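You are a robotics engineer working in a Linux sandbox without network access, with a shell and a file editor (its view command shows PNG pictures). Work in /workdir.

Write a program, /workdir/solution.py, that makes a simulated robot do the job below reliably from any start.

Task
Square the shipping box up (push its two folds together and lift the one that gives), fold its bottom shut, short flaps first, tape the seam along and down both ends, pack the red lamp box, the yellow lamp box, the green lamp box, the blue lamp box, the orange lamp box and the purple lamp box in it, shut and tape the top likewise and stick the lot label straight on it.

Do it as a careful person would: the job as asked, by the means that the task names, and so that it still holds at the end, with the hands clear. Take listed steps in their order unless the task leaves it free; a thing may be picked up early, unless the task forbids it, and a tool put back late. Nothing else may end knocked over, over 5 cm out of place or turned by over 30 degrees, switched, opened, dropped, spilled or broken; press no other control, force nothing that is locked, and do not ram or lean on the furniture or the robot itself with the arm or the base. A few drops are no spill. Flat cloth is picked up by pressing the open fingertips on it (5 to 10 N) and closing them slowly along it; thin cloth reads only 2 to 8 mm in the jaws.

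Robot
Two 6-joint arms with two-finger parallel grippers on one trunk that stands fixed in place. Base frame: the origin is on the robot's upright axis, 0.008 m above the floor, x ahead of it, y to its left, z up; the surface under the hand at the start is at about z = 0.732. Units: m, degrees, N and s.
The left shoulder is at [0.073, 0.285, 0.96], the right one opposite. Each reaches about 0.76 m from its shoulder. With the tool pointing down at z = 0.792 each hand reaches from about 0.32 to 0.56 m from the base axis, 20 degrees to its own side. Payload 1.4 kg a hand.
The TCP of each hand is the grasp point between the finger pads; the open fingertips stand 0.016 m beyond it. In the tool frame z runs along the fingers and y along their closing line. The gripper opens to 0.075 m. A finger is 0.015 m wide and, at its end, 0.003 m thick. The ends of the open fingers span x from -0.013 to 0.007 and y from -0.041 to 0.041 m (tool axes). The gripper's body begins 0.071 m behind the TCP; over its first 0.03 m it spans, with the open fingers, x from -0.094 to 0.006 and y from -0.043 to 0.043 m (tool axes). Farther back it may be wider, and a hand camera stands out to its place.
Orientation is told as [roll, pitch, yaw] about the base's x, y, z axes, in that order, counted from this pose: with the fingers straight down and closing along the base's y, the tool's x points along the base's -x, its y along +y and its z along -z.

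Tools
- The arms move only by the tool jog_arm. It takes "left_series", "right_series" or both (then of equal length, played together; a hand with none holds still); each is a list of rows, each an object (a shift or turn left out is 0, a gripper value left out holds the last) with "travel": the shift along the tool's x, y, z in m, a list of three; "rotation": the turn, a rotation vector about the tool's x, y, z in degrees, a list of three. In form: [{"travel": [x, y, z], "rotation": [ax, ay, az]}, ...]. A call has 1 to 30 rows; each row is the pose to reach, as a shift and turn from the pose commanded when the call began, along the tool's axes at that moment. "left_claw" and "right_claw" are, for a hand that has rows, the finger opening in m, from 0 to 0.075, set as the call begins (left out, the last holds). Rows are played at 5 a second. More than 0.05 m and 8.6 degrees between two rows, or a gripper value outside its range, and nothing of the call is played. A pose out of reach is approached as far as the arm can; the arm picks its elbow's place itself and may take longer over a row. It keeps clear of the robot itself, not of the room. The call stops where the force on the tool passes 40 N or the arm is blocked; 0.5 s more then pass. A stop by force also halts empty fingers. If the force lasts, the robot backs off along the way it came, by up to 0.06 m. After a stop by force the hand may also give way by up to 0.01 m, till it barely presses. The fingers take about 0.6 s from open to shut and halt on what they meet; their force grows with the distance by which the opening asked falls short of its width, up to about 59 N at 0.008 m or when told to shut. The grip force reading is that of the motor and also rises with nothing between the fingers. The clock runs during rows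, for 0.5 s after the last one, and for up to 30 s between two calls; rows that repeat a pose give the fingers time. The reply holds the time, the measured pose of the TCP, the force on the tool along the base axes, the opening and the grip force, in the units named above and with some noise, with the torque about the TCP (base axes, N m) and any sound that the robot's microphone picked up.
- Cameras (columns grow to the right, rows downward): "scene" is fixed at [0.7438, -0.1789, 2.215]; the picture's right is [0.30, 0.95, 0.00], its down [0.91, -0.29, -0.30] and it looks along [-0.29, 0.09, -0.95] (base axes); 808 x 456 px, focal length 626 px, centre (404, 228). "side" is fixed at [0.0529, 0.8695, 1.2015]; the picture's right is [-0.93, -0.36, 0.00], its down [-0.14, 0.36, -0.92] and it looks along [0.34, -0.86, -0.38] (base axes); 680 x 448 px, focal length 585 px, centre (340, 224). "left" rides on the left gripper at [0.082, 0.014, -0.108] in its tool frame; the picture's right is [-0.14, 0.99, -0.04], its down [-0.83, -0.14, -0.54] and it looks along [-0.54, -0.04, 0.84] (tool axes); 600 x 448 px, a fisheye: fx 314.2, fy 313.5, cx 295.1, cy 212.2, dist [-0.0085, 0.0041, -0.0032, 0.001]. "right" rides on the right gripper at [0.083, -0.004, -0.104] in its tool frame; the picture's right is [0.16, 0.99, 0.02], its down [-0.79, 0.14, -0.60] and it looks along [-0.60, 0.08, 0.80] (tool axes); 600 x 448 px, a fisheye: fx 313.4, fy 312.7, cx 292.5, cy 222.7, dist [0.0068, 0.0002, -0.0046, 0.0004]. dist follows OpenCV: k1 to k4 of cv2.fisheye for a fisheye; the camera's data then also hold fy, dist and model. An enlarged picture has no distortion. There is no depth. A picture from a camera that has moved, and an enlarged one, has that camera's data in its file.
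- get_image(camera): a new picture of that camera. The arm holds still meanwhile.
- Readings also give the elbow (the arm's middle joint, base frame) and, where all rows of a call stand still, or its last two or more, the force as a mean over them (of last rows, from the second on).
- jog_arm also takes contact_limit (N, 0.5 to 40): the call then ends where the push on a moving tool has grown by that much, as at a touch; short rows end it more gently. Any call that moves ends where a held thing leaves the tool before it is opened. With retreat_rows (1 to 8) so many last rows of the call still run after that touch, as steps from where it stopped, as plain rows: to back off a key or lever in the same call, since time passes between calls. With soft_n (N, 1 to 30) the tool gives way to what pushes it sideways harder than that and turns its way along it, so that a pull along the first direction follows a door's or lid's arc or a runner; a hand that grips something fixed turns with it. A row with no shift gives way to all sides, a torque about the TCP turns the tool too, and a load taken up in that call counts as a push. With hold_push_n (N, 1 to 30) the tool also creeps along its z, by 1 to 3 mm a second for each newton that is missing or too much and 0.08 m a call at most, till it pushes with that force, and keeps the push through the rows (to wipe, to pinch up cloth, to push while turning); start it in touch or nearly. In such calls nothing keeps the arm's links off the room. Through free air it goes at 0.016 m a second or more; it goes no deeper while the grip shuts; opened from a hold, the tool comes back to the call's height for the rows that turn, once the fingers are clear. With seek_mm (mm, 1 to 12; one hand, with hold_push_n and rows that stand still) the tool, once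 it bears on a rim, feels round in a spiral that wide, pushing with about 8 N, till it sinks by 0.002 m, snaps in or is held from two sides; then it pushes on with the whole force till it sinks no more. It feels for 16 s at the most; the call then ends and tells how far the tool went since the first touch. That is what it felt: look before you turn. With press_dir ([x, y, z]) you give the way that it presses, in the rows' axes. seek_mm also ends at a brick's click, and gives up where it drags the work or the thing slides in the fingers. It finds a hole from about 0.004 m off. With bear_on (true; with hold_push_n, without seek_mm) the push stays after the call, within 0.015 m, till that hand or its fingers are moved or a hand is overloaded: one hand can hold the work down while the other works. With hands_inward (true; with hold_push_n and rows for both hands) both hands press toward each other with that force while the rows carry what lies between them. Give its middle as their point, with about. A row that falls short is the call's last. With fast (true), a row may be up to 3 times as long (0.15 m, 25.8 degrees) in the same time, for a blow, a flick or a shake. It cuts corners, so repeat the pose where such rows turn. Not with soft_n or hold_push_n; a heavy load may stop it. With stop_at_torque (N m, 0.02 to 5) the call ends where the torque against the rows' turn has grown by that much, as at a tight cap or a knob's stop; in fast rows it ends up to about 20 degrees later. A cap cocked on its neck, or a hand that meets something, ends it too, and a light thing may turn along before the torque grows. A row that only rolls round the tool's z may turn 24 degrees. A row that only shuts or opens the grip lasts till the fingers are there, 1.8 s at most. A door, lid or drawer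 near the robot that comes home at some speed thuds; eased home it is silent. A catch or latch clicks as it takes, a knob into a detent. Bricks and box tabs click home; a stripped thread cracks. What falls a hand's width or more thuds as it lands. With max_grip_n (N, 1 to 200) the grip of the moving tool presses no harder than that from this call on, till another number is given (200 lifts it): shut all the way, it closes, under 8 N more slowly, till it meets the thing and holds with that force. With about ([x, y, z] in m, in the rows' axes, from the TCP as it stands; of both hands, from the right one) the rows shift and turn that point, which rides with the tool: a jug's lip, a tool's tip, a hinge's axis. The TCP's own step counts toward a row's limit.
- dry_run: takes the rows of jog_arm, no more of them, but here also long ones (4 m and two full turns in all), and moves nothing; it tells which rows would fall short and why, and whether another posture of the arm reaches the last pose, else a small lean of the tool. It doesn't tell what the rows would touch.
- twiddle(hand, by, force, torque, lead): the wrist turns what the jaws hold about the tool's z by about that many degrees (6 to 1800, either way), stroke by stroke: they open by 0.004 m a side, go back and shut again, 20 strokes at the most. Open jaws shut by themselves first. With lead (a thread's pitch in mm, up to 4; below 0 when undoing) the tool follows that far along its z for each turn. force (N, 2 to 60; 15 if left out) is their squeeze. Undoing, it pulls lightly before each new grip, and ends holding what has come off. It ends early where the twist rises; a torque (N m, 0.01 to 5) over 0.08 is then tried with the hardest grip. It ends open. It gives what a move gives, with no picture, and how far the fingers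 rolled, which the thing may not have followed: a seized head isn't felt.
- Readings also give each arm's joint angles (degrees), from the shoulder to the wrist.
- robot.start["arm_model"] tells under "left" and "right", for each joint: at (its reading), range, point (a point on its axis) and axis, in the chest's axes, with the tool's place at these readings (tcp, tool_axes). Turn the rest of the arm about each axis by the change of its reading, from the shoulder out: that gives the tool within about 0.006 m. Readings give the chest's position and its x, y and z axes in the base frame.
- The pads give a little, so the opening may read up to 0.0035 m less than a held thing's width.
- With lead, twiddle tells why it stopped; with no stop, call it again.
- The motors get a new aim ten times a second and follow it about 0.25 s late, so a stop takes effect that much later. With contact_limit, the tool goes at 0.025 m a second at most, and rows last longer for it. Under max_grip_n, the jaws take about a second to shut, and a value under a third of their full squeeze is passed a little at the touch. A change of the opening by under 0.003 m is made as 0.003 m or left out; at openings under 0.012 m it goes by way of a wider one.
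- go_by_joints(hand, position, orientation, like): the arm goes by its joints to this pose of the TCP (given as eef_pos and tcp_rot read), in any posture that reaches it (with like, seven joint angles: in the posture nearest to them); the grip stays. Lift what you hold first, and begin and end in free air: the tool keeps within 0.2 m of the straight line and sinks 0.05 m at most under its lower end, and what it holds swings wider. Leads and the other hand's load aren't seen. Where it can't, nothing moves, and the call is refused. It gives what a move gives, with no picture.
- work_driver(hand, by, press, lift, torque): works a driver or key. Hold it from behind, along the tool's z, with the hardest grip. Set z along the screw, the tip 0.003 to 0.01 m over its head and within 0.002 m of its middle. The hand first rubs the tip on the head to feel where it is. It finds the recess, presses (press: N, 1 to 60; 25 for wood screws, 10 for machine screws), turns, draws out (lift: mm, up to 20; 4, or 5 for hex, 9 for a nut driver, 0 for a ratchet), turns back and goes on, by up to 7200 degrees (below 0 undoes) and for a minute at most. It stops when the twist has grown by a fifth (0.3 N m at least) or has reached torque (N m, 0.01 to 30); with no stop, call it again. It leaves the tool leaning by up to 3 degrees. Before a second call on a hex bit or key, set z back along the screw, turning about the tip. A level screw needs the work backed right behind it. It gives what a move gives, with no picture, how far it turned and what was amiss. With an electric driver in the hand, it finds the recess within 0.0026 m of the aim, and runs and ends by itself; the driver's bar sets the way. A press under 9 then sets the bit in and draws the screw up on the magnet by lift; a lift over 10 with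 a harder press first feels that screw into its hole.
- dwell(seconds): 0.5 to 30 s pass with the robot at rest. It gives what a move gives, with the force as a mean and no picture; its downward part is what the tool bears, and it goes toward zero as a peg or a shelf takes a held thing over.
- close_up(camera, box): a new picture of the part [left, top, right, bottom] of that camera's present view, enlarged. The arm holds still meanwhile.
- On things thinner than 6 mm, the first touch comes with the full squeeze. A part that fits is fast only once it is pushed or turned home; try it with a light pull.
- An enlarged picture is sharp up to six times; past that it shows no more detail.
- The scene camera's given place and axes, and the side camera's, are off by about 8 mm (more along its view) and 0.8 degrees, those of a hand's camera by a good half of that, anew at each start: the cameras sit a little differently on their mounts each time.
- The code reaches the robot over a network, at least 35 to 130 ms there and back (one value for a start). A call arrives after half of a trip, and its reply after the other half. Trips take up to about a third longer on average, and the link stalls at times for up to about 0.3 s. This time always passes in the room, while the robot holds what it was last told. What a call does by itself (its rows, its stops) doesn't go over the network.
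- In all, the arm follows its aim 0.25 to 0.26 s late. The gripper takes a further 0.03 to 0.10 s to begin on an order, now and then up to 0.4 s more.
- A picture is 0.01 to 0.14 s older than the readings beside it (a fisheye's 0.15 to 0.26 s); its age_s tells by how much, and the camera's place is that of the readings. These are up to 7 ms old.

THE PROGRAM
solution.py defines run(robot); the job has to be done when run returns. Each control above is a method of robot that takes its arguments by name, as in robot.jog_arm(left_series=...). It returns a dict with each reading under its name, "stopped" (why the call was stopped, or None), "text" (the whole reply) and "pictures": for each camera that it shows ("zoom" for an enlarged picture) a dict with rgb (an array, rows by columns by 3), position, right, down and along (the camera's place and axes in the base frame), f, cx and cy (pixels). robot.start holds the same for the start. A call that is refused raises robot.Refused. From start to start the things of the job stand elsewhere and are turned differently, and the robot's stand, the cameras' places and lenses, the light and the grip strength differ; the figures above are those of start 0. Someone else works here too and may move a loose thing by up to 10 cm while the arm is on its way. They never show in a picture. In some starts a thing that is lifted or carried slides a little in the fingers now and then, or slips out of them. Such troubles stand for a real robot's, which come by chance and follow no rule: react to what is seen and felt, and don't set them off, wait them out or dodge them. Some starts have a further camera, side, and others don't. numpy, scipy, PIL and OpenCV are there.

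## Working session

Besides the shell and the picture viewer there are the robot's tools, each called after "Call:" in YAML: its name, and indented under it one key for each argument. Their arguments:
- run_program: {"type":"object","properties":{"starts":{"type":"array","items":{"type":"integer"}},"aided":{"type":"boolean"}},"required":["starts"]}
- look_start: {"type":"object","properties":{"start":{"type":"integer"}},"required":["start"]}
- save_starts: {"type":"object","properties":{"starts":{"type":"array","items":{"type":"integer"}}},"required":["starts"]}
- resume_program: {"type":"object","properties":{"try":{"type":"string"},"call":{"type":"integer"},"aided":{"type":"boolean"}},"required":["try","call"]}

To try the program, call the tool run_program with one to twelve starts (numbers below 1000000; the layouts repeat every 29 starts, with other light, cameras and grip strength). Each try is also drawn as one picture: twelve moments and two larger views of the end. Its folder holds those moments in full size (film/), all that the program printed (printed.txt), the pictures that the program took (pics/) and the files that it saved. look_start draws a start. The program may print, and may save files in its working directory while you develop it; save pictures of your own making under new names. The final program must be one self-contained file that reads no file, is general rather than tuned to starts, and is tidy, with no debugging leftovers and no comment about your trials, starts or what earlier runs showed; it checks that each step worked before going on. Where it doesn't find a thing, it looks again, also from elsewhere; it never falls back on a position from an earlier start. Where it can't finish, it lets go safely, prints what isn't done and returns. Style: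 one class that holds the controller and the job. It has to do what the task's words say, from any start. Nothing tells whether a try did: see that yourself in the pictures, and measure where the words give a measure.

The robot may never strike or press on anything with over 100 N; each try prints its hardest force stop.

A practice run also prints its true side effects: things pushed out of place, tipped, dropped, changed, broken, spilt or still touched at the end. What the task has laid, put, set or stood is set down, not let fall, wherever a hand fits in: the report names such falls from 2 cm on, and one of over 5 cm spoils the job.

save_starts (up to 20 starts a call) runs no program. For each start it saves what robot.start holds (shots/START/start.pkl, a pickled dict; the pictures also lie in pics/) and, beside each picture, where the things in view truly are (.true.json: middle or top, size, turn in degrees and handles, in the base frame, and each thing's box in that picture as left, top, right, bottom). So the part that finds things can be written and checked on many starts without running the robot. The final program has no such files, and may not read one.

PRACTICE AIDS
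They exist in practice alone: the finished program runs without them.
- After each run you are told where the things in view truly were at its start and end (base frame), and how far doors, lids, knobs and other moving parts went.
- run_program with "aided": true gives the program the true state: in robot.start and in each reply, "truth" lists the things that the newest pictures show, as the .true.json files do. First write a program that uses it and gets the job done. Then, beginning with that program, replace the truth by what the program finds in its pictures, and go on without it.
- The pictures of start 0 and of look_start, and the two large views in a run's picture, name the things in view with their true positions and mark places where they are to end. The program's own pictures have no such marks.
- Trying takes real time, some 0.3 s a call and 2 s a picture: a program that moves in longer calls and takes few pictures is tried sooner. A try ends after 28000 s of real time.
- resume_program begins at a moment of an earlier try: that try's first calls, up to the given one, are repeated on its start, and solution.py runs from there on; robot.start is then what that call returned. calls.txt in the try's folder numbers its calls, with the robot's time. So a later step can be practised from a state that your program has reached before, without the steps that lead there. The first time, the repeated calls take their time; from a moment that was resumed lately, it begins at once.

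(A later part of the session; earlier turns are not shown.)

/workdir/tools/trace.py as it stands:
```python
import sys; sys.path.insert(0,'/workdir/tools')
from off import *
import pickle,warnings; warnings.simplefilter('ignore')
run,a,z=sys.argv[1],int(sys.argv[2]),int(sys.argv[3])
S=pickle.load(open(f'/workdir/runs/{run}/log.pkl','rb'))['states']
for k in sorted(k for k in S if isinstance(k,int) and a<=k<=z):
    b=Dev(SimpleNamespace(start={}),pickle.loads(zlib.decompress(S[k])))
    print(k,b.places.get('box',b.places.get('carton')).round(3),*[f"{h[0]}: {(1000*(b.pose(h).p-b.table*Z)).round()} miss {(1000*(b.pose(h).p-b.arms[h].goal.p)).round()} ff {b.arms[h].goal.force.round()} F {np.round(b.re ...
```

Call:
resume_program:
  try: "124_start179"
  call: 163
  aided: true

```text
start 179: the program ran to its end; ended at 369 s after 6 calls; force stops 0; side effects: small carton back bottom is still touched; small carton right is still touched; small carton front bottom is still touched; picture: runs/127_start179/film.png
truly, at the start (base frame, m): shipping box middle [0.518, -0.016, 0.752], turned -78.0 degrees; red lamp box middle [0.575, -0.354, 0.792], turned 81.0 degrees; shipping box inside top [0.47, -0.026, 0.828], turned -78.0 degrees; yellow lamp box middle [0.492, -0.336, 0.792], turned -145.0 degrees; green lamp box middle [0.386, -0.485, 0.792], turned -48.0 degrees; blue lamp box middle [0.397, -0.329, 0.792], turned -104.0 degrees; orange lamp box middle [0.488, -0.498, 0.792], turned -113.0 degrees; purple lamp box middle [0.401, -0.566, 0.792], turned -125.0 degrees; lot label middle [0.497, 0.397, 0.825], turned -123.0 degrees; shipping box left bottom flap middle [0.423, 0.0, 0.758], turned to 0.0 degrees (shut 90.0, open 0.0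); shipping box front bottom flap middle [0.426, -0.035, 0.752], turned to 0.0 degrees (shut 90.0, open 0.0); shipping box left wall middle [0.511, 0.019, 0.758], turned to 2.0 degrees (shut 90.0, open 0.0); shipping box back bottom flap middle [0.457, -0.182, 0.761], turned to 0.0 degrees (shut 90.0, open 0.0); shipping box right bottom flap middle [0.468, -0.215, 0.754], turned to -0.0 degrees (shut 90.0, open 0.0); shipping box back wall middle [0.549, -0.162, 0.761], turned to 178.0 degrees (shut 90.0, open 0.0); shipping box left top flap middle [0.599, 0.037, 0.758], turned to 0.0 degrees (shut 90.0, open 0.0)
truly, at the end (base frame, m): shipping box middle [0.388, 0.007, 0.881], turned -63.0 degrees; red lamp box middle [0.575, -0.354, 0.792], turned 81.0 degrees; shipping box inside top [0.457, 0.042, 0.931], turned -63.0 degrees; yellow lamp box middle [0.492, -0.336, 0.792], turned -145.0 degrees; green lamp box middle [0.386, -0.485, 0.792], turned -48.0 degrees; blue lamp box middle [0.397, -0.329, 0.792], turned -104.0 degrees; orange lamp box middle [0.488, -0.498, 0.792], turned -113.0 degrees; purple lamp box middle [0.401, -0.566, 0.792], turned -125.0 degrees; lot label middle [0.497, 0.397, 0.825], turned -123.0 degrees; shipping box back bottom flap middle [0.494, 0.055, 0.937], turned to 90.3 degrees (shut 90.0, open 0.0); shipping box front bottom flap middle [0.422, 0.024, 0.938], turned to 88.2 degrees (shut 90.0, open 0.0); shipping box right bottom flap middle [0.492, -0.026, 0.933], turned to 90.0 degrees (shut 90.0, open 0.0); shipping box right wall middle [0.509, -0.06, 0.881], turned to 88.0 degrees (shut 90.0, open 0.0); shipping box left bottom flap middle [0.424, 0.105, 0.933], turned to 90.0 degrees (shut 90.0, open 0.0); shipping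 box back wall middle [0.528, 0.072, 0.881], turned to 92.0 degrees (shut 90.0, open 0.0); shipping box left wall middle [0.408, 0.139, 0.881], turned to 88.0 degrees (shut 90.0, open 0.0)
truly, parts that move: shipping box left bottom flap turns from 90 (shut) to 0 (open) degrees: 0 at the start, 0 to 90 on the way, 90 at the end; shipping box front bottom flap turns from 90 (shut) to 0 (open) degrees: 0 at the start, 0 to 88.2 on the way, 88.2 at the end; shipping box left wall turns from 90 (shut) to 0 (open) degrees: 2 at the start, 2 to 88 on the way, 88 at the end; shipping box back bottom flap turns from 90 (shut) to 0 (open) degrees: 0 at the start, 0 to 90.3 on the way, 90.3 at the end; shipping box right bottom flap turns from 90 (shut) to 0 (open) degrees: -0 at the start, -0 to 90 on the way, 90 at the end; shipping box back wall turns from 90 (shut) to 0 (open) degrees: 178 at the start, 92 to 178 on the way, 92 at the end; shipping box left top flap turns from 90 (shut) to 0 (open) degrees: 0 at the start, 0 to 0 on the way, 0 at the end; shipping box right wall turns from 90 (shut) to 0 (open) degrees: 88 at the start, 88 to 88 on the way, 88 at the end
```

```bash
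cd /workdir; r=$(ls -t runs | head -1); cat runs/$r/out.txt; ./py tools/trace.py $r 160 190
```

```text
   box [  0.46    0.04  -63.343  88.299  90.023  90.     89.687  89.435] 1.02
  [165] 0 T: [0.388, 0.007, 0.881] -63.0 90 in [0.457, 0.042, 0.931] th [92.0, 88.0] bb=90 fb=87 lb=90 rb=90
[166] reach (travel) -25.7 left [ 42.  52.  14.  76. 109.  79.]
[168] !! left hand out of reach, approached as far as the arm can: row 2 (row 2: the arm would meet the other arm; short by 0.011 m and 2.0 degrees)
ABORT 7, 0.02 - by)]}, 0.003)
               ^^^^^^^^^^^^^^^^^^^^^^^^^^^^^^^^^^^^^^^^^^^^^^^^^^^^^^^^^^^^^^^^^^^^^^^^^^^^^^^^^^^^^^^^^^^^^^
  File "solution.py", line 1497, in work
    self.move({hand: [self.on_box(goal) for goal in way] for hand, way in ways.items()}, step, turn, claws)
    ~~~~~~~~~^^^^^^^^^^^^^^^^^^^^^^^^^^^^^^^^^^^^^^^^^^^^^^^^^^^^^^^^^^^^^^^^^^^^^^^^^^^^^^^^^^^^^^^^^^^^^^
  File "solution.py", line 2193, in move
    s.worst = (0,); BoxPacker.move(s, *a, **k); s.mark()
                    ~~~~~~~~~~~~~~^^^^^^^^^^^^
  File "solution.py", line 484, in move
    self.play({hand: [self.command(hand, row) for row in rows[hand]] for hand in ways}, claws, 2)
    ~~~~~~~~~^^^^^^^^^^^^^^^^^^^^^^^^^^^^^^^^^^^^^^^^^^^^^^^^^^^^^^^^^^^^^^^^^^^^^^^^^^^^^^^^^^^^
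  File "solution.py", line 444, in play
    raise RuntimeError("a pose was out of reach")
RuntimeError: a pose was out of reach


== [169] t=369.1 end
164 [  0.458   0.039 -63.279  88.114] l: [247. 347. 269.] miss [ 2.  0. -0.] ff [0. 0. 0.] F [2. 0. 2.] r: [484.  27. 184.] miss [ -3.  -4. -10.] ff [  0.   0. -17.] F [-1.  1. 16.]
165 [  0.458   0.039 -63.279  88.114] l: [247. 347. 269.] miss [ 2.  0. -0.] ff [0. 0. 0.] F [2. 0. 2.] r: [484.  27. 184.] miss [ -3.  -4. -10.] ff [  0.   0. -17.] F [-1.  1. 16.]
166 [  0.46    0.04  -63.343  88.299] l: [519. -83. 201.] miss [-2. -2. -6.] ff [0. 0. 0.] F [-4.  3. -2.] r: [484.  28. 184.] miss [ -3.  -3. -10.] ff [  0.   0. -17.] F [ 1.  0. 16.]
167 [  0.46    0.04  -63.343  88.299] l: [521. -74. 175.] miss [-0.  8.  8.] ff [-2.  4. -3.] F [ 6. -9.  8.] r: [475.  46. 189.] miss [-14.  14.  -6.] ff [  0.   0. -12.] F [-4.  3. 10.]
169 [  0.46    0.04  -63.343  88.299] l: [516. -67. 168.] miss [0. 0. 0.] ff [0. 0. 0.] F [ 4. -7.  8.] r: [474.  49. 189.] miss [0. 0. 0.] ff [0. 0. 0.] F [-2.  3. 11.]
```

```bash
cd /workdir; ls; wc -l src/*.py; cat src/00_head.py; cat src/90_job.py
```

```text
cal
dev
exp
pics
py
runs
shots
solution.py
src
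start0
tools
view
   185 src/00_head.py
   193 src/10_kin.py
   204 src/20_motion.py
   225 src/30_vision.py
    67 src/35_shapes.py
    86 src/38_calib.py
   182 src/40_survey.py
   147 src/50_gun.py
   197 src/55_square.py
   115 src/60_flaps.py
   224 src/65_tape.py
    47 src/70_turn.py
   119 src/75_pack.py
    83 src/80_label.py
    60 src/90_job.py
     3 src/99_end.py
  2137 total
"""Erects, packs, tapes and labels a shipping box with two soft arms.

Units are m, degrees and N. A hand's pose is that of the point between its fingertips.
The box's axes are u (along the seam, to the robot's right), a (across it, away from
the robot) and up.
"""
import itertools
from collections import namedtuple
from contextlib import suppress
from functools import partial
from types import SimpleNamespace

import cv2
import numpy as np
from scipy.optimize import differential_evolution, least_squares
from scipy.spatial.distance import cdist
from scipy.spatial.transform import Rotation

Aim = namedtuple("Aim", "p R force moment")
Block = namedtuple("Block", "centre R half")
Flap = namedtuple("Flap", "crease outward along slope skew")

X, Y, Z = np.eye(3)
ZERO = np.zeros(3)
HANDS = ("left", "right")
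OTHER = {"left": "right", "right": "left"}
SIDE = {"left": 1, "right": -1}

# The robot.
JOINTS = [0, 1, 3, 4, 5, 6]
STIFFNESS = np.array([80, 80, 80, 10, 10, 10])  # N m per radian
SAG = np.array([[0, 0.26, 0, 0, 0, 0], [0, 0.15, 0.15, 0, 0, 0], [0, 0.04, 0.04, 0.4, 0, 0]])  # under each level link
DOWN = np.diag([-1.0, 1.0, -1.0])
TIP = 0.016
OPEN = 0.075
FINGER_TAPER = 13
BENT_ELBOW = 24
MAP_CORNER, MAP_CELL = np.array([0, -1]), 0.005

# The things.
LENGTH, WIDTH, HEIGHT, FLAP, BOARD = 0.22, 0.15, 0.111, 0.075, 0.004
ON_FLAPS, ON_BOTTOM = 0.1875, 0.115  # the height of its rim
RIGHT_FLAP, LEFT_FLAP = (Flap(np.array([0.112 * side, 0, -BOARD]), side * X, Y, 25, 32) for side in (1, -1))
BACK_FLAP, FRONT_FLAP = Flap(np.array([-0.068, 0.077, 0]), Y, X, 20, 55), Flap(np.array([-0.068, -0.077, 0]), -Y, X, 25, 55)
FOLDS = np.array([[-LENGTH / 2 - 0.001, 0], [LENGTH / 2 + WIDTH + 0.002, 0]])
SQUARING = np.array([0.42, 0.07, -88])  # where the two hands have the most room on the flat carton
LAMP_SIDE, LAMP_HEIGHT, LAMP_WEIGHT = 0.046, 0.085, 0.4
HUES = {"red": 0, "yellow": 51, "green": 133, "blue": 220, "orange": 27, "purple": 267}
SLOTS = [(along, across) for across in (0.046, -0.018) for along in (-0.068, 0.068, 0)]
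LABEL, FEEDER = np.array([0.06, 0.09, 0]), np.array([0.12, 0.118, 0.075])
PAPER = np.array([1.08, 1.14, 1.3])  # its colour against that of the card
GUN_HALF, GUN_WEIGHT, GUN_CENTRE = 0.029, 4.7, np.array([0.05, 0.01, 0])
HANDLE = Block(np.array([-0.064, 0, 0]), np.eye(3), np.array([0.064, 0.011, 0.016]))
HUB, ROLLER = np.array([0.059, 0.029, 0]), np.array([0.166, -0.037, 0])


def vec(*values):
    return np.array(values, float)


def unit(v):
    return v / np.linalg.norm(v, axis=-1, keepdims=True)


def mix(angle, first, second):
    """The direction that lies angle degrees from first toward second."""
    return np.cos(np.radians(angle)) * first + np.sin(np.radians(angle)) * second


def spin(rotation_vector):
    return Rotation.from_rotvec(np.array(rotation_vector, float), degrees=True).as_matrix()


def unspin(R):
    return Rotation.from_matrix(R).as_rotvec(degrees=True)


def frame(z, y):
    """Axes with this z and a y as near to the given one as can be."""
    z = unit(z)
    y = unit(y - z * (y @ z))
    return np.stack([np.cross(y, z), y, z], 1)


def wrap(angle, period=360):
    return (angle + period / 2) % period - period / 2


def heading(v):
    return np.degrees(np.arctan2(v[1], v[0]))


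def angle_about(first, second, axis):
    return np.degrees(np.arctan2(np.cross(first, second) @ axis, first @ second))


def aim(p, R, force=ZERO, at=None):
    """A pose of a hand, with the force that it exerts at its tip or at another point."""
    return Aim(p, R, force, ZERO if at is None else np.cross(at - p, force))


def shifted(goal, by):
    """An aim that lies by this much from another, without its force."""
    return aim(goal.p + by, goal.R)


def alike(first, second, distance=0.015, angle=12):
    return np.linalg.norm(first.p - second.p) < distance and np.linalg.norm(unspin(first.R @ second.R.T)) < angle


def title(name):
    return name + " lamp box" * (name in HUES)


def corners(block):
    signs = np.array(list(itertools.product((-1, 1), repeat=3)))
    return block.centre + signs * block.half @ block.R.T


def rod(start, end, radius):
    """Balls (x, y, z, radius) that fill a rod."""
    count = int(np.ceil(np.linalg.norm(np.subtract(end, start)) / max(0.012, radius))) + 1
    return np.c_[np.linspace(start, end, count), np.full(count, radius)]


def wire(blocks):
    """Small balls along the edges of blocks."""
    balls = []
    for block in blocks:
        ticks = [np.linspace(-1, 1, int(half / 0.012) + 2) if half > 0.003 else [0] for half in block.half]
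        points = np.array([point for point in itertools.product(*ticks)
                           if sum(abs(t) == 1 or len(line) == 1 for t, line in zip(point, ticks)) > 1])
        balls.append(np.c_[block.centre + points * block.half @ block.R.T, np.full(len(points), 0.002)])
    return np.vstack(balls)


def block_gap(balls, block):
    """The least distance from a block of each set of balls."""
    over = np.abs(block.R.T @ balls.reshape(-1, 4).T[:3] - (block.centre @ block.R)[:, None]) - block.half[:, None]
    distances = np.linalg.norm(np.maximum(over, 0), axis=0) + np.minimum(over.max(0), 0)
    return (distances.reshape(balls.shape[:-1]) - balls[..., 3]).min(-1)


def ball_gap(balls, others):
    """The least distance from the other balls of each set of balls."""
    distances = cdist(others[:, :3], balls.reshape(-1, 4)[:, :3])
    distances -= others[:, 3:]
    return (distances.min(0).reshape(balls.shape[:-1]) - balls[..., 3]).min(-1)


class BoxPacker:
    """The controller and the job."""

    def __init__(self, robot):
        self.robot = robot
        self.reply = robot.start
        self.random = np.random.default_rng(0)
        self.arms = {hand: self.read_arm(hand) for hand in HANDS}
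        for hand, arm in self.arms.items():
            model = robot.start["arm_model"][hand]
            axes = np.array(model["tool_axes"]).T
            tip = np.add(model["tcp"], robot.start["chest position"]) + TIP * axes[:, 2]
            arm.zero = arm.sign * (self.joints_for(hand, tip, axes)[0] - np.array(model["at"])[JOINTS])
            self.take_measured_as_commanded(hand)
        self.lenses = dict(robot.start["pictures"])
        self.camera_errors = {camera: np.zeros(6) for camera in self.lenses}
        self.mounts = {camera: self.mount_of(camera, picture) for camera, picture in self.lenses.items()}
        self.card = {}
        self.heard = []
        self.table = 0.74
        self.clutter = []
        self.inland = None
        self.places = {}
        self.home = None
        self.fallen = None
        self.fold_heights = itertools.cycle((0.01, 0.0115, 0.0085, 0.0105, 0.013))
        self.rim = ON_FLAPS
        self.flaps = 0, 0, 0, 0
        self.obstacles = {
            "robot": [Block(vec(0.02, 0, 0.84), np.eye(3), vec(0.135, 0.455, 0.035)),
                      Block(vec(-0.05, 0, 1.3), np.eye(3), vec(0.074, 0.074, 0.45))],
            "room": [Block(vec(0.8, 0, 0.42), np.eye(3), vec(0.6, 1, 0.42)),
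                     Block(vec(1.1, 0, 0.5), np.eye(3), vec(0.5, 1, 0.5)),
                     Block(vec(0, -1.12, 1), np.eye(3), vec(2, 0.5, 1))]}

    # ------------------------------------------------------------------ the job

    def steps(self):
        tape = partial(self.insist, self.lay_strip, "the tape doesn't go on in one piece")
        return [("find the things", self.survey),
                ("lay the tape gun ready", lambda: self.shift_gun(self.parking_place())),
                ("square the box up", partial(self.insist, self.square_up, "the carton doesn't open", 4)),
                ("stand it on its head", self.stand_up),
                ("fold its bottom shut", self.shut_flaps),
                ("tape its bottom", tape),
                ("turn it over", self.turn_over),
                ("bring it to the lamp boxes", self.bring_box_to_lamps),
                *((f"pack the {title(name)}", partial(self.pack, name, slot)) for name, slot in zip(HUES, SLOTS)),
                ("slide the box back", lambda: self.slide_box(self.work_place())),
                ("fold its top shut", self.shut_flaps),
                ("tape its top", tape),
                ("put the tape gun back", self.put_gun_back),
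                ("stick the label on", self.stick_label)]

    def find_fallen(self):
        """Finds what has slipped out of a hand."""
        hand, name = self.fallen
        guess = vec(*self.pose(hand).p[:2], *self.places[name][2:])
        self.grip(hand, 0.05)
        self.stand_back(hand)
        self.locate(name, hand, guess, 0.25)

    def see_through(self, step):
        """Does a step, and does it anew if a thing slips out of the fingers on the way."""
        for _ in range(4):
            try:
                return step()
            except InterruptedError:
                P("   FALLEN", self.fallen, self.pose(self.fallen[0]).p)
                self.find_fallen()
        raise RuntimeError("things keep slipping out of the fingers")

    def let_go(self, hand):
        """Sets down what a hand bears, or draws it off what it touches, and folds the arm away."""
        arm = self.arms[hand]
        if arm.load:
            self.set_down(hand, self.places[arm.load.name], min(OPEN, self.opening(hand) + 0.02))
        else:
            self.move({hand: [self.pose(hand)]})
            self.grip(hand, 0.03)
            self.move({hand: [shifted(arm.goal, 0.05 * Z - 0.03 * arm.goal.R[:, 2])]})
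        self.stand_back(hand)

    def run(self):
        steps = self.steps()
        try:
            while steps:
                self.see_through(steps[0][1])
                del steps[0]
        except (RuntimeError, InterruptedError, self.robot.Refused) as trouble:
            print(f"Stopped, as {trouble}. Not done: {', '.join(what for what, _ in steps)}.")
            for hand in HANDS:
                with suppress(RuntimeError, InterruptedError, self.robot.Refused):
                    self.let_go(hand)
```

```bash
cd /workdir; cat src/65_tape.py
```

```text
    # ------------------------------------------------------------------ taping

    def tape_strokes(self, hold):
        """The ways of the gun's roller: up the right wall, along the seam, down the left wall, and away to cut."""
        def roller(along, up, lean, force=ZERO, across=0):
            R, point = frame(-Y, mix(lean, X, Z)), vec(along, across, up)
            return aim(point + R @ (hold.p - ROLLER), R @ hold.R, force, point)

        def astride(out, up, force=ZERO):
            inward = mix(45, -Z, -X)
            return aim(vec(LENGTH / 2 + BOARD + out, 0, up) + 0.015 * inward, frame(mix(28, inward, Y), X - Z) @ spin(180 * Z), force)

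        def lifted(lean, *off):
            return shifted(self.bar(lean, 0, 0.01, 0.016, 16), vec(*off))

        steeper, end = (6, -0.05) if self.rim == ON_BOTTOM else (0, -0.058)  # the top's tape ends where the bottom's does
        return SimpleNamespace(
            across=[roller(-0.2, 0.07, 35), roller(0.15, 0.07, 32), roller(0.15, 0, 22)],
            start=[roller(0.145, -0.025, 14), roller(0.138, -0.044, 14), roller(0.126, -0.044, 14)],
            up=[roller(0.114, up, 14, -7.5 * X) for up in (-0.044, end - 0.003, -0.008)],
            onto=[roller(0.127, 0.004, 15), roller(0.118, 0.027, 16)],
            press=[roller(0.09, 0.025, 11), roller(0.087, 0.013, 10)]
            + [roller(along, 0.013, 10, -10 * Z) for along in (0.087, 0.087, 0.097, 0.097, 0.083)],
            along=[roller(along, 0.013, lean, -8 * Z) for along, lean in ((0.078, 18), (0.06, 22), (0.02, 28), (-0.09, 28))]
            + [roller(-0.09, 0.013, 42, -8 * Z)],
            over=[roller(-0.1, 0.013, 45, -7 * Z), roller(-0.106, 0.016, 48), roller(-0.138, 0.014, 50),
                  roller(-0.138, -0.01, 51), roller(-0.131, -0.025, 52)],
            down=[roller(-0.126, up, 52, 7.5 * X - pull * Z) for up, pull in ((-0.023, 0), (-0.014, 0), (-0.024, 1.5), (end, 1.5))],
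            off=[roller(-0.126, end, 52), roller(-0.145, -0.053, 45), roller(-0.16, -0.055, 25)],
            cut=[roller(along, -0.06, 40, across=0.03) for along in (-0.18, -0.2, -0.22, -0.24)],
            hold=[self.bar(80, 19, swing=13)],
            give_way=[self.bar(82, 0, swing=16), lifted(84, 0, 0, 0), lifted(84 - steeper, -0.01, -0.115, 0),
                      lifted(84 - 2 * steeper, 0.017, -0.124, -0.04)],
            hold_end=[astride(0.025, 0.03), astride(-0.001, 0.004), astride(-0.001, 0, -2 * X - 12 * Z)])

    def taping_ease(self, place, hold):
        """Like ease, for the left hand's reach to both ends and for the right arm's distance from it and from the trunk."""
        def commanded(hand, goal):
            arm, q = self.arms[hand], self.posture(hand, goal)[0]
            return self.balls(hand, q + self.give(hand, q, goal) - arm.offsets, 0.02, False) - (*arm.shift, 0)

        strokes = self.tape_strokes(hold)
        holding, aside, *aims = (self.on_box(goal, place) for goal in (
            strokes.hold[0], strokes.give_way[-1], strokes.start[1], *strokes.up[1:], strokes.press[2], strokes.down[-1]))
        room = min(self.room("left", goal) for goal in aims[1:])
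        if room < -6:
            return room
        holder = commanded("right", holding)
        gaps = [ball_gap(commanded("left", goal), holder) for goal in aims[:4]]
        gaps.append(block_gap(commanded("right", aside)[8:], self.obstacles["robot"][0]) + 0.008)
        return min(1, (room + 3) / 12, (min(gaps) - 0.018) / 0.018)

    def work_place(self):
        """Where the box can best be shut and taped."""
        def score(numbers):
            place = vec(*numbers, 90)
            lane = rod(*(self.on_box(aim(vec(along, 0, -0.06), DOWN), place).p for along in (-0.25, 0.16)), 0.03)
            free = min(1, self.gap(wire(self.standing_box(place)[::3]), apart) / 0.03, self.on_map(self.inland, place) / 0.02 - 4,
                       self.gap(lane, (*apart, "gun")) / 0.005)
            rooms = vec(*(self.room(hand, self.on_box(goal, place)) for hand, goal in hardest))
            taping = min(max(self.taping_ease(place + drift + spread, hold) for hold in self.gun_holds(True))
                         for spread in ((0.004, -0.005, 3, 0), (-0.004, 0.004, -3, 0)))
            return 2 * free + np.minimum(rooms / 10, 0.8).sum() + 2 * taping - np.abs(numbers - (0.435, 0.05, -72)) @ (2, 2, 0.005)

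        strokes, apart = self.flap_strokes(), ("carton", "box", "table")
        drift = (-0.005, -0.005, 1, 0) if self.rim == ON_FLAPS else (0.006, -0.022, 8, 0)  # as the flaps are folded
        hardest = [("right", goal) for goal in (strokes.short["right"][-1], *strokes.both[2::4], strokes.hold[-1])]
        hardest += [("left", goal) for goal in (*strokes.short["left"][2::6], strokes.front[3])]
        return vec(*self.choose(score, [(0.41, 0.5), (-0.05, 0.14), (-88, -60)], 10, 6), 90)

    def draw_box(self, by):
        """Hooks the left fingers over the box's right end and draws it along its seam, while the right hand keeps it shut."""
        def hook(along, up, force):
            edge = vec(LENGTH / 2 + BOARD + along, 0, up)
            tip = edge + 0.03 * mix(50, X, -Z) + 0.003 * mix(50, Z, X)
            return aim(tip, self.slant(RIGHT_FLAP, 50, 30), -force * mix(55, Z, X), edge)

        self.travel("left", self.on_box(hook(0, 0.04, 0)), 0)
        self.work({"left": [hook(0.004, 0, 0), hook(0, 0, 5)], "right": [self.bar(80, 12)] * 2})
        self.work({"left": [hook(0, 0, 10), hook(-by, 0, 12), hook(-by, 0, 0)],
                   "right": [self.bar(80, 12), self.bar(80, 12, 0.02 - by), self.bar(80, 17, 0.02 - by)]}, 0.003)
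        self.peek("drawn")
        self.work({"left": [hook(0.01 - by, 0.05, 0)]})
        self.stand_back("left")
        self.follow_box()

    def unroll(self, ways):
        """Like work. It tells how often tape was heard to come off the roll, and 0 if it was heard to part."""
        before = len(self.heard)
        self.work(ways, 0.006)
        return self.heard[before:].count("rip") * ("snap" not in self.heard[before:])

    def roller_miss(self):
        """How far the roller stands from its aim, along the box's axes."""
        arm, pose = self.arms["left"], self.pose("left")
        return (pose.p - arm.goal.p + (pose.R - arm.goal.R) @ arm.load.point) @ spin(self.places["box"][2] * Z)

    def roller_height(self):
        pose = self.pose("left")
        return (pose.p + pose.R @ self.arms["left"].load.point)[2] - self.table - self.rim

    def aligned_strokes(self, up=0):
        """The strokes for the present hold: shifted up, and across the seam by what the scene camera sees the roll stand off."""
        def shape(shift):
            return [roll + shift @ spin(self.places["box"][2] * Z).T]

        load, pose = self.arms["left"].load, self.pose("left")
        rim, R = HUB + 0.0545 * mix(np.arange(0, 360, 15)[:, None], X, Y), pose.R @ load.hold.R.T
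        roll = pose.p + (np.vstack([rim - 0.024 * Z, rim + 0.024 * Z]) - load.hold.p) @ R.T
        view = self.look("scene", self.patch(roll.mean(0), 0.12, 0.12, 0.12).reshape(-1, 3))
        view.watched = "left"
        shift, met = self.fit([view], [self.only_hue(view, "yellow")], shape, ZERO, (0.008, 0.008, 0.002), (24, 12, 5))
        P("   roll", (1000 * shift).round(1), round(met, 2), "up", round(1000 * up, 1))
        hold = shifted(load.hold, 1.4 * shift[1] * (met > 0.3) * Z + up * R[2])
        load.point = (ROLLER - hold.p) @ hold.R
        return self.tape_strokes(hold)

    def roll_on_wall(self, way, holding):
        """Presses the roller on while the right hand backs the box, and rolls it along the wall where that is felt to be.

        It tells whether the tape was heard to stick well down the wall.
        """
        def ramp(goal, shares):
            self.work({"left": [Aim(*goal[:2], share * goal.force, share * goal.moment) for share in shares],
                       "right": [holding._replace(force=holding.force - 0.67 * share * goal.force * X) for share in shares]},
                      claws={"right": self.arms["right"].claw + 0.0035})  # so that the fingers don't wedge on the box

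        ramp(way[0], (0.15, 0.3, 0.3, 0.5, 0.65, 0.8, 1, 1))
        P("   press", (1000 * self.roller_miss()).round(), (1000 * (self.pose("right").p - self.arms["right"].goal.p) @ spin(self.places["box"][2] * Z)).round(), self.heard.count("rip"))
        place, stuck = self.places["box"], False
        felt = vec(*self.roller_miss()[0] * mix(place[2], X, Y), 0)
        self.note("box", place + felt)
        for goal in self.between({"left": way}, 0.0105, 6, {"left": way[0]})["left"]:
            before = self.roller_height()
            if self.unroll({"left": [goal]}) and (before + self.roller_height()) / 2 < -0.028:
                stuck = True
        ramp(way[-1], (0.8, 0.6, 0.4, 0.2, 0))
        self.note("box", place + felt / 2)
        return stuck

    def bring_gun(self, hold):
        """Brings the gun across the box. If it has slid in the fingers, it is laid down again, and this tells False."""
        across = self.tape_strokes(hold).across
        if not self.arms["left"].load:
            self.take_gun(hold)
            self.travel("left", self.on_box(across[0]))
            self.work({"left": across}, 0.03)
        present = self.present_hold()
        if alike(present, hold, 0.004, 4):
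            return True
        self.work({"left": self.tape_strokes(present).across[1::-1]}, 0.03)
        self.set_down("left", self.places["gun"], 0.05)
        return False

    def tape_right_end(self, hold):
        """Starts the tape on the right wall and rolls it over the edge. It tells whether the tape stuck all the way."""
        self.insist(partial(self.bring_gun, hold), "the tape gun keeps sliding in the fingers", 4)
        strokes, aside = self.aligned_strokes(), 0
        self.work({"left": strokes.start})
        if self.roll_on_wall(strokes.up, strokes.hold[-1]):
            cuts = self.heard.count("snap")
            self.work({"left": strokes.onto}, 0.006)
            for _ in range(3):
                stuck = self.unroll({"left": [goal._replace(p=goal.p - aside * Y) for goal in strokes.press]})
                _, aside, above = self.roller_miss()
                if stuck and above > -0.012 and self.heard.count("snap") == cuts:
                    return strokes
            self.work({"left": strokes.press[1::-1]})
        self.work({"left": [shifted(strokes.across[1], 0.04 * Z), strokes.across[2]]}, 0.015)
        self.follow_box()
        return None

    def tape_left_end(self):
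        """Rolls the tape from the seam's end down the left wall. It tells whether the tape stuck."""
        self.present_hold()
        strokes = self.aligned_strokes(np.clip(1.3 * (self.roller_height() - 0.0065), -0.005, 0.008))
        self.work({"left": strokes.over})
        if self.roll_on_wall(strokes.down, strokes.hold_end[-1]):
            return True
        self.work({"left": [strokes.off[1], *strokes.over[:0:-1], shifted(strokes.along[-1], 0.01 * (X + Z)), strokes.along[-1]]})
        return False

    def cut_tape(self, strokes):
        """Draws the gun off the left wall till its blade is heard to part the tape."""
        cuts = self.heard.count("snap")
        self.work({"left": strokes.off})
        for goal in strokes.cut:
            if self.heard.count("snap") == cuts:
                self.work({"left": [goal]})
        return self.heard.count("snap") > cuts

    def lay_strip(self):
        """Tapes the seam and both ends while the right hand holds the box. It tells whether the strip went on in one piece."""
        def ease(hold):
            return 3 * self.taping_ease(self.places["box"], hold) + max(0, self.gun_ease(self.places["gun"], hold))

        self.stand_back("left")
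        self.follow_box()
        hold = max(self.gun_holds(True), key=ease)
        P("   taping ease", self.taping_ease(self.places["box"], hold), hold.R[2, 2])
        P("   gun ease", self.gun_ease(self.places["gun"], hold))
        if self.gun_ease(self.places["gun"], hold) < 0.6:
            self.shift_gun(self.parking_place(hold))
        strokes = self.tape_strokes(hold)
        if np.linalg.norm(self.pose("right").p - self.on_box(strokes.hold[0]).p) > 0.06:
            self.travel("right", self.on_box(strokes.give_way[1]), 0.02)
        self.work({"right": strokes.hold})
        self.follow_box()
        strokes = self.insist(partial(self.tape_right_end, hold), "the tape doesn't stick on the right end", 4)
        cuts = self.heard.count("snap")
        self.work({"right": strokes.give_way}, 0.015)
        stuck = self.unroll({"left": strokes.along}) > 3
        self.follow_box()
        self.travel("right", self.on_box(strokes.hold_end[0]), 0.032)
        self.work({"right": strokes.hold_end})
        self.insist(self.tape_left_end, "the tape doesn't stick on the left end")
        whole = self.heard[:-2].count("snap") == cuts
        cut = self.cut_tape(strokes)
        self.work({"right": strokes.hold_end[::-1]}, claws={"right": 0.045})
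        self.stand_back("right")
        self.set_down("left", self.places["gun"], 0.05)
        self.peek_ends()
        return stuck and whole and cut
```

```bash
cd /workdir; cat src/50_gun.py; cat src/60_flaps.py
```

```text
    # ------------------------------------------------------------------ taking things up and setting them down

    def choose(self, score, bounds, rounds=15, crowd=8):
        """The numbers within these bounds that score best."""
        return differential_evolution(lambda numbers: -score(numbers), bounds, strategy="randtobest1bin", maxiter=rounds, tol=1e-3,
                                      popsize=crowd, seed=self.random, polish=False).x

    def take(self, name, hand, best_hold, claw, force, width):
        """Takes a thing up, after a last look from close by. A hold is the hand's pose in the thing's frame."""
        for _ in range(3):
            place = self.approach(name, lambda place: {hand: self.grasp(name, place, best_hold(), 0.08)}, claw, True)
            hold = best_hold()
            self.move({hand: [self.grasp(name, place, hold, up) for up in (0.05, 0)]})
            self.grip(hand, 0, force)
            if abs(self.opening(hand) - width) < 0.007:
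                self.bear(name, hand, hold)
                if name == "gun":
                    self.learn_seat()
                self.move({hand: [self.grasp(name, place, hold, 0.04)]})
                return hold
            self.grip(hand, claw)
            self.move({hand: [self.grasp(name, place, hold, 0.08)]})
        raise RuntimeError(f"the {hand} hand gets no hold of the {title(name)}")

    def grasp(self, name, place, hold, up=0):
        """The aim of a hand that has this hold on a thing at a place on the table, or above it."""
        p, R = {"gun": self.lying_gun, "label": self.label_block}.get(name, self.lamp_block)(place)[:2]
        return aim(p + R @ hold.p + up * Z, R @ hold.R)

    def bear(self, name, hand, hold):
        """From now on the thing moves with the hand, and so do its centre of weight and its working point."""
        weight, points = (GUN_WEIGHT, vec(GUN_CENTRE, ROLLER)) if name == "gun" else (LAMP_WEIGHT, vec(ZERO, ZERO))
        p, R = self.grasp(name, self.places[name], hold)[:2]
        balls = wire(self.obstacles.pop(name))
        balls[:, :3] = (balls[:, :3] - p) @ R
        centre, point = (points - hold.p) @ hold.R
        self.arms[hand].load = SimpleNamespace(name=name, weight=weight, centre=centre, point=point, balls=balls,
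                                               hold=hold, first_hold=hold)

    @staticmethod
    def slid(faces, slide):
        """Points of the held gun after a shift and a turn about the finger pads."""
        return [(face + TIP * Z) @ spin(slide[3:]).T - TIP * Z + slide[:3] for face in faces]

    def seat(self, view, spreads):
        """How far the left hand's camera sees the gun slid in the fingers."""
        load, (p, R, _, _) = self.arms["left"].load, self.pose_at("left", view.q)
        likeness = cv2.morphologyEx(self.only_hue(view, "blue"), cv2.MORPH_CLOSE, np.ones((9, 9)))
        slide, met = self.fit([view], [likeness], lambda slide: [p + face @ R.T for face in self.slid(load.faces, slide)],
                              load.slide, spreads, (48, 24, 12, 5))
        P("   seat", slide, round(met, 2)) if spreads[0] < .01 else 0
        return slide if met > 0.4 else load.slide

    def learn_seat(self):
        """Notes how the hand's camera sees the gun sit in the fingers that have just taken it."""
        load, view = self.arms["left"].load, self.look("left")
        load.faces, load.slide = self.gun_faces(-load.hold.p @ load.hold.R, load.hold.R.T), np.zeros(6)
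        for _ in range(3):
            load.faces = self.slid(load.faces, self.seat(view, (0.01, 0.005, 0.01, 3, 5, 3)))

    def present_hold(self):
        """The hold on the gun, which may have slid in the fingers."""
        load = self.arms["left"].load
        load.slide = self.seat(self.look("left"), (0.003, 0.0005, 0.0003, 0.5, 5, 1.5)) * (1, 0, 1, 0, 1, 0)
        R = load.first_hold.R @ spin(-load.slide[3:])
        load.hold = aim(load.first_hold.p - R @ self.slid([ZERO], load.slide)[0], R)
        load.centre, load.point = (vec(GUN_CENTRE, ROLLER) - load.hold.p) @ R
        return load.hold

    def release(self, hand, claw):
        """Lets go of a thing that has been lowered onto something. It tells how much too high the hand stands."""
        arm = self.arms[hand]
        miss = (self.pose(hand).p - arm.goal.p)[2]
        arm.load, arm.goal = None, shifted(arm.goal, max(0, miss - 0.003) * Z)
        self.move({hand: [arm.goal]})
        self.grip(hand, claw)
        return miss

    def set_down(self, hand, place, claw):
        """Lowers what a hand bears till it stands at a place on the table, and lets go."""
        load = self.arms[hand].load
        hold = load.first_hold
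        self.travel(hand, self.grasp(load.name, place, hold, 0.045))
        if load.name == "gun":
            hold = max(self.present_hold(), hold, key=lambda hold: min(0.6, self.gun_ease(place, hold)))
        self.move({hand: [self.grasp(load.name, place, hold, up) for up in (0.012, 0.008, 0.004, -0.001)]}, 0.01)
        self.note(load.name, place)
        self.release(hand, claw)
        self.move({hand: [self.grasp(load.name, place, hold, 0.08)]})

    @staticmethod
    def gun_holds(for_taping):
        """Poses of the hand on the handle, in the gun's frame. For taping, its camera is on the roller's side."""
        leans, y = ((27, 22, 30, 17, 12), -Y) if for_taping else ((27, 22, 32, 17, 38, 12, 44), Y)
        axes = [spin(-lean * Y) @ frame(-Z, y) for lean in leans]
        return [aim(vec(-0.0265, 0, -0.004) + TIP * R[:, 2], R) for R in axes]

    def gun_ease(self, place, hold):
        return self.ease("left", [self.grasp("gun", place, hold, up) for up in (0, 0.08)], ("gun", "arm"), 0.05)

    def take_gun(self, hold):
        self.take("gun", "left", lambda: hold, 0.05, 200, 0.021)

    def shift_gun(self, place):
        self.take_gun(max(self.gun_holds(False),
                          key=lambda hold: min(self.gun_ease(end, hold) for end in (self.places["gun"], place))))
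        self.set_down("left", place, 0.05)

    def parking_place(self, needed=None):
        """A place beside the work where the gun can be taken with the hold needed, or for taping if that can be had."""
        def place_of(numbers):
            radius, azimuth, turn = numbers
            return vec(*(self.arms["left"].base + radius * mix(azimuth, X, Y))[:2], azimuth + turn)

        def score(numbers):
            place = place_of(numbers)
            p, R = self.lying_gun(place)
            balls = wire(self.gun_blocks(p, R))
            footing = self.on_map(self.inland, p + vec(ZERO, HUB, ROLLER) @ R.T) - (0.01, 0.06, 0.02)
            free = min(1, footing.min() / 0.01, self.gap(balls, ("gun", "table")) / 0.01 - 1)
            aside = 4 * min(0.55, balls[:, 1].min() - lamps) - 0.3 * np.linalg.norm(place[:2] - self.places["gun"][:2])
            if free < 0:
                return free + aside - 9
            plain = max(min(self.gun_ease(place, hold), start) for hold, start in holds)
            taping = self.gun_ease(place, needed or self.gun_holds(True)[1])
            return free + aside + (min(plain, taping) if needed else plain + 0.2 * max(taping, -1))

        lamps = max(self.places[name][1] for name in HUES)
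        holds = [(hold, self.gun_ease(self.places["gun"], hold)) for hold in self.gun_holds(False)]
        turns = [(-107, -62), (62, 107)] + [(-40, 40)] * (not needed)
        return place_of(max((self.choose(score, [(0.3, 0.6), azimuths, turn], 12, 8)
                             for azimuths in ((-15, 20), (20, 55)) for turn in turns), key=score))

    def put_gun_back(self):
        """Lays the gun where it was found. If the box stands in the way, that is slid aside."""
        spot = self.gun_blocks(*self.lying_gun(self.home))
        if min(block_gap(wire(spot), block) for block in self.obstacles["box"]) < 0.04:
            self.obstacles["spot"] = spot
            aside = self.packing_place()
            del self.obstacles["spot"]
            self.slide_box(aside)
        self.shift_gun(self.home)
        self.stand_back("left")
        miss = self.locate("gun", "left") - self.home
        P("   gun home", miss)
        self.expect(np.linalg.norm(miss[:2]) < 0.03 and abs(wrap(miss[2])) < 15, "the tape gun doesn't lie in its place")

    # ------------------------------------------------------------------ shutting the flaps

    def on_box(self, goal, place=None):
        """An aim that is given from the middle of the box's rim, in the base frame."""
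        place = self.places["box"] if place is None else place
        R = spin(place[2] * Z)
        return Aim(vec(*place[:2], self.table + self.rim) + R @ goal.p, *(R @ part for part in goal[1:]))

    def work(self, ways, step=0.01, turn=6, claws=None):
        """Like move, for aims on the box."""
        self.move({hand: [self.on_box(goal) for goal in way] for hand, way in ways.items()}, step, turn, claws)

    def fold(self, ways, flaps, highest=0.008, step=0.01):
        """Like work, to fold the flaps to these angles. It tells whether the first hand got down and the box stayed."""
        hand, before = next(iter(ways)), self.places["box"]
        self.work(ways, step, 4)
        self.flaps = flaps
        self.follow_box()
        miss, moved = self.pose(hand).p - self.arms[hand].goal.p, (self.places["box"] - before)[:2]
        P("   miss", hand, (1000 * miss @ spin(self.places["box"][2] * Z)).round())
        self.short(str(flaps))
        return -0.014 < miss[2] < highest and np.linalg.norm(moved) < highest + 0.014

    @staticmethod
    def slant(flap, slope, skew):
        """Tool axes with the side of the shut fingers sloping down over a flap, and skewed along its crease."""
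        under = -mix(slope, Z, flap.outward)
        R = frame(mix(FINGER_TAPER, mix(skew, mix(slope, flap.outward, -Z), flap.along), under), under)
        return R if R[:, 0] @ flap.along < 0 else R @ spin(180 * Z)

    def on_edge(self, flap, angle, force, up=0):
        """A sloping finger that presses straight down on a flap's edge folds it without pushing the box away."""
        edge = flap.crease + FLAP * mix(angle, Z, -flap.outward) + up * Z
        tip = edge + 0.027 * mix(flap.slope, flap.outward, -Z) + 0.003 * mix(flap.slope, Z, flap.outward)
        return aim(tip, self.slant(flap, flap.slope, flap.skew), -force * mix(10 * (angle < 48), Z, flap.outward), edge)

    def on_face(self, flap, angle, force, slope, skew, up=0):
        tip = flap.crease + 0.054 * mix(angle, Z, -flap.outward) + (BOARD + up) * Z
        return aim(tip, self.slant(flap, slope, skew), -force * Z)

    @staticmethod
    def bar(lean, force, along=0.02, up=0.002, swing=0):
        """The right fingertips on the back flap. As they lean over, the fingers lie across the front flap too."""
        R, point = spin(-swing * (Y + Z)) @ frame(mix(lean, -Z, Y), -X), vec(along, 0.022, up)
        return aim(point - 0.005 * R[:, 0], R, -force * Z, point)

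    def flap_strokes(self):
        """The ways of the hands that shut the flaps."""
        def short(flap):
            steps = (0, 0, 0.04), (0, 0, 0.005), (4, 8), (14, 11.5), (29, 9), (44, 7), (60, 5.5)
            return ([self.on_edge(flap, *step) for step in steps]
                    + [self.on_face(flap, angle, 5, slope, 16) for angle, slope in ((78, 43), (92, 54), (over, 58))])

        def off_short(flap):
            return [self.on_face(flap, *step) for step in ((75, 2, 58, 16), (55, 0, 58, 25), (45, 0, 58, 30, 0.01), (45, 0, 50, 35, 0.06))]

        def wing(angle, tilt, force=0, at=0, off=ZERO):
            R = spin(6 * Z) @ spin(27 * X) @ frame(mix(tilt, -Z, -X), Y)
            point = LEFT_FLAP.crease + 0.062 * mix(angle, Z, X) + vec(0, (28 - tilt) / 2500, 0.003) + off
            return aim(point + 0.008 * R[:, 0], R, -force * Z, vec(at, *point[1:]))

        long = (0, 0, 0.04), (0, 0, 0.005), (5, 10), (15, 15), (30, 13), (47, 11)
        over = 108 if self.rim == ON_FLAPS else 100
        return SimpleNamespace(
            short={"left": short(RIGHT_FLAP), "right": short(LEFT_FLAP)},
            off_short={"left": off_short(RIGHT_FLAP), "right": off_short(LEFT_FLAP)},
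            both=[wing(55, 30, off=0.05 * Z), wing(55, 25, off=0.005 * Z), wing(60, 25, 2, -0.05), wing(80, 25, 3.5, -0.05),
                  wing(90, 28, 4.5, -0.035), wing(92, 34, 5.5, -0.015), wing(92, 39, 6.3, -0.008)],
            off_both=[wing(88, 41, off=vec(*off)) for off in (ZERO, (0.012, -0.012, 0.03), (0.08, -0.035, 0.1))],
            back=[self.on_edge(BACK_FLAP, *step) for step in long],
            back_on=[self.on_edge(BACK_FLAP, angle, 12) for angle in (50, 55, 62)],
            back_down=[self.on_edge(BACK_FLAP, 72, 13), self.on_face(BACK_FLAP, 85, 12, 30, 52), self.on_face(BACK_FLAP, 92, 12, 45, 48)],
            off_back=[self.on_face(BACK_FLAP, 90, 0, 48, 48), self.on_face(BACK_FLAP, 80, 0, 45, 50, 0.02), self.on_edge(BACK_FLAP, 20, 0, 0.05)],
            hold=[self.bar(38, 0, 0.04, 0.1), self.bar(29, 0, up=0.04), self.bar(25, 0, up=0.004), self.bar(25, 11)],
            front=[self.on_edge(FRONT_FLAP, *step) for step in (*long, (65, 10))]
            + [self.on_face(FRONT_FLAP, 80, 9, 42, 52), self.on_face(FRONT_FLAP, 92, 9, 55, 48)],
            bar=[self.bar(lean, 11) for lean in (35, 50, 65, 80)],
            off_front=[self.on_face(FRONT_FLAP, angle, 0, 55, 48, up) for angle, up in ((90, 0), (80, 0.02), (80, 0.1))])

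    def crease_short_flap(self, hand, strokes):
        """Folds the short flap that lies across from a hand in so far that it springs only part way back."""
        self.approach("box", lambda place: {hand: self.on_box(strokes.short[hand][0], place)})
        folded = self.fold({hand: strokes.short[hand]}, (0, 56, 0, 56 * (hand == "right")))
        self.work({hand: strokes.off_short[hand]}, 0.015)
        return folded

    def hold_short_flaps(self, strokes):
        """Lays the side of the right hand across both short flaps."""
        self.approach("box", lambda place: {"right": self.on_box(strokes.both[0], place)})
        if self.fold({"right": strokes.both}, (0, 90, 0, 90)):
            return True
        self.work({"right": strokes.both[2::-1]})
        self.flaps = 0, 56, 0, 56
        return False

    def shut_flaps(self):
        """Folds the short flaps in and the long ones over them. The right hand stays on to hold these down."""
        strokes = self.flap_strokes()
        self.insist(partial(self.crease_short_flap, "left", strokes), "the right flap doesn't fold")
        self.stand_back("left")
        self.insist(partial(self.crease_short_flap, "right", strokes), "the left flap doesn't fold")
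        self.insist(partial(self.hold_short_flaps, strokes), "the short flaps don't stay down")
        self.travel("left", self.on_box(strokes.back[0]), 0)
        self.expect(self.fold({"left": strokes.back}, (0, 90, 40, 90), 0.02), "the back flap doesn't fold")
        self.work({"left": strokes.back_on, "right": strokes.off_both}, 0.015)
        self.expect(self.fold({"left": strokes.back_down}, (0, 90, 90, 90), 0.02, 0.008), "the back flap doesn't go down")
        self.travel("right", self.on_box(strokes.hold[0]), 0.02)
        self.work({"right": strokes.hold}, 0.012)
        self.work({"left": strokes.off_back}, 0.015)
        self.follow_box()
        self.travel("left", self.on_box(strokes.front[0]))
        self.expect(self.fold({"left": strokes.front}, (90, 90, 90, 90), 0.014), "the front flap doesn't fold")
        self.work({"right": strokes.bar}, 0.015)
        self.work({"left": strokes.off_front, "right": [self.bar(80, 17)] * 3}, 0.015)
```

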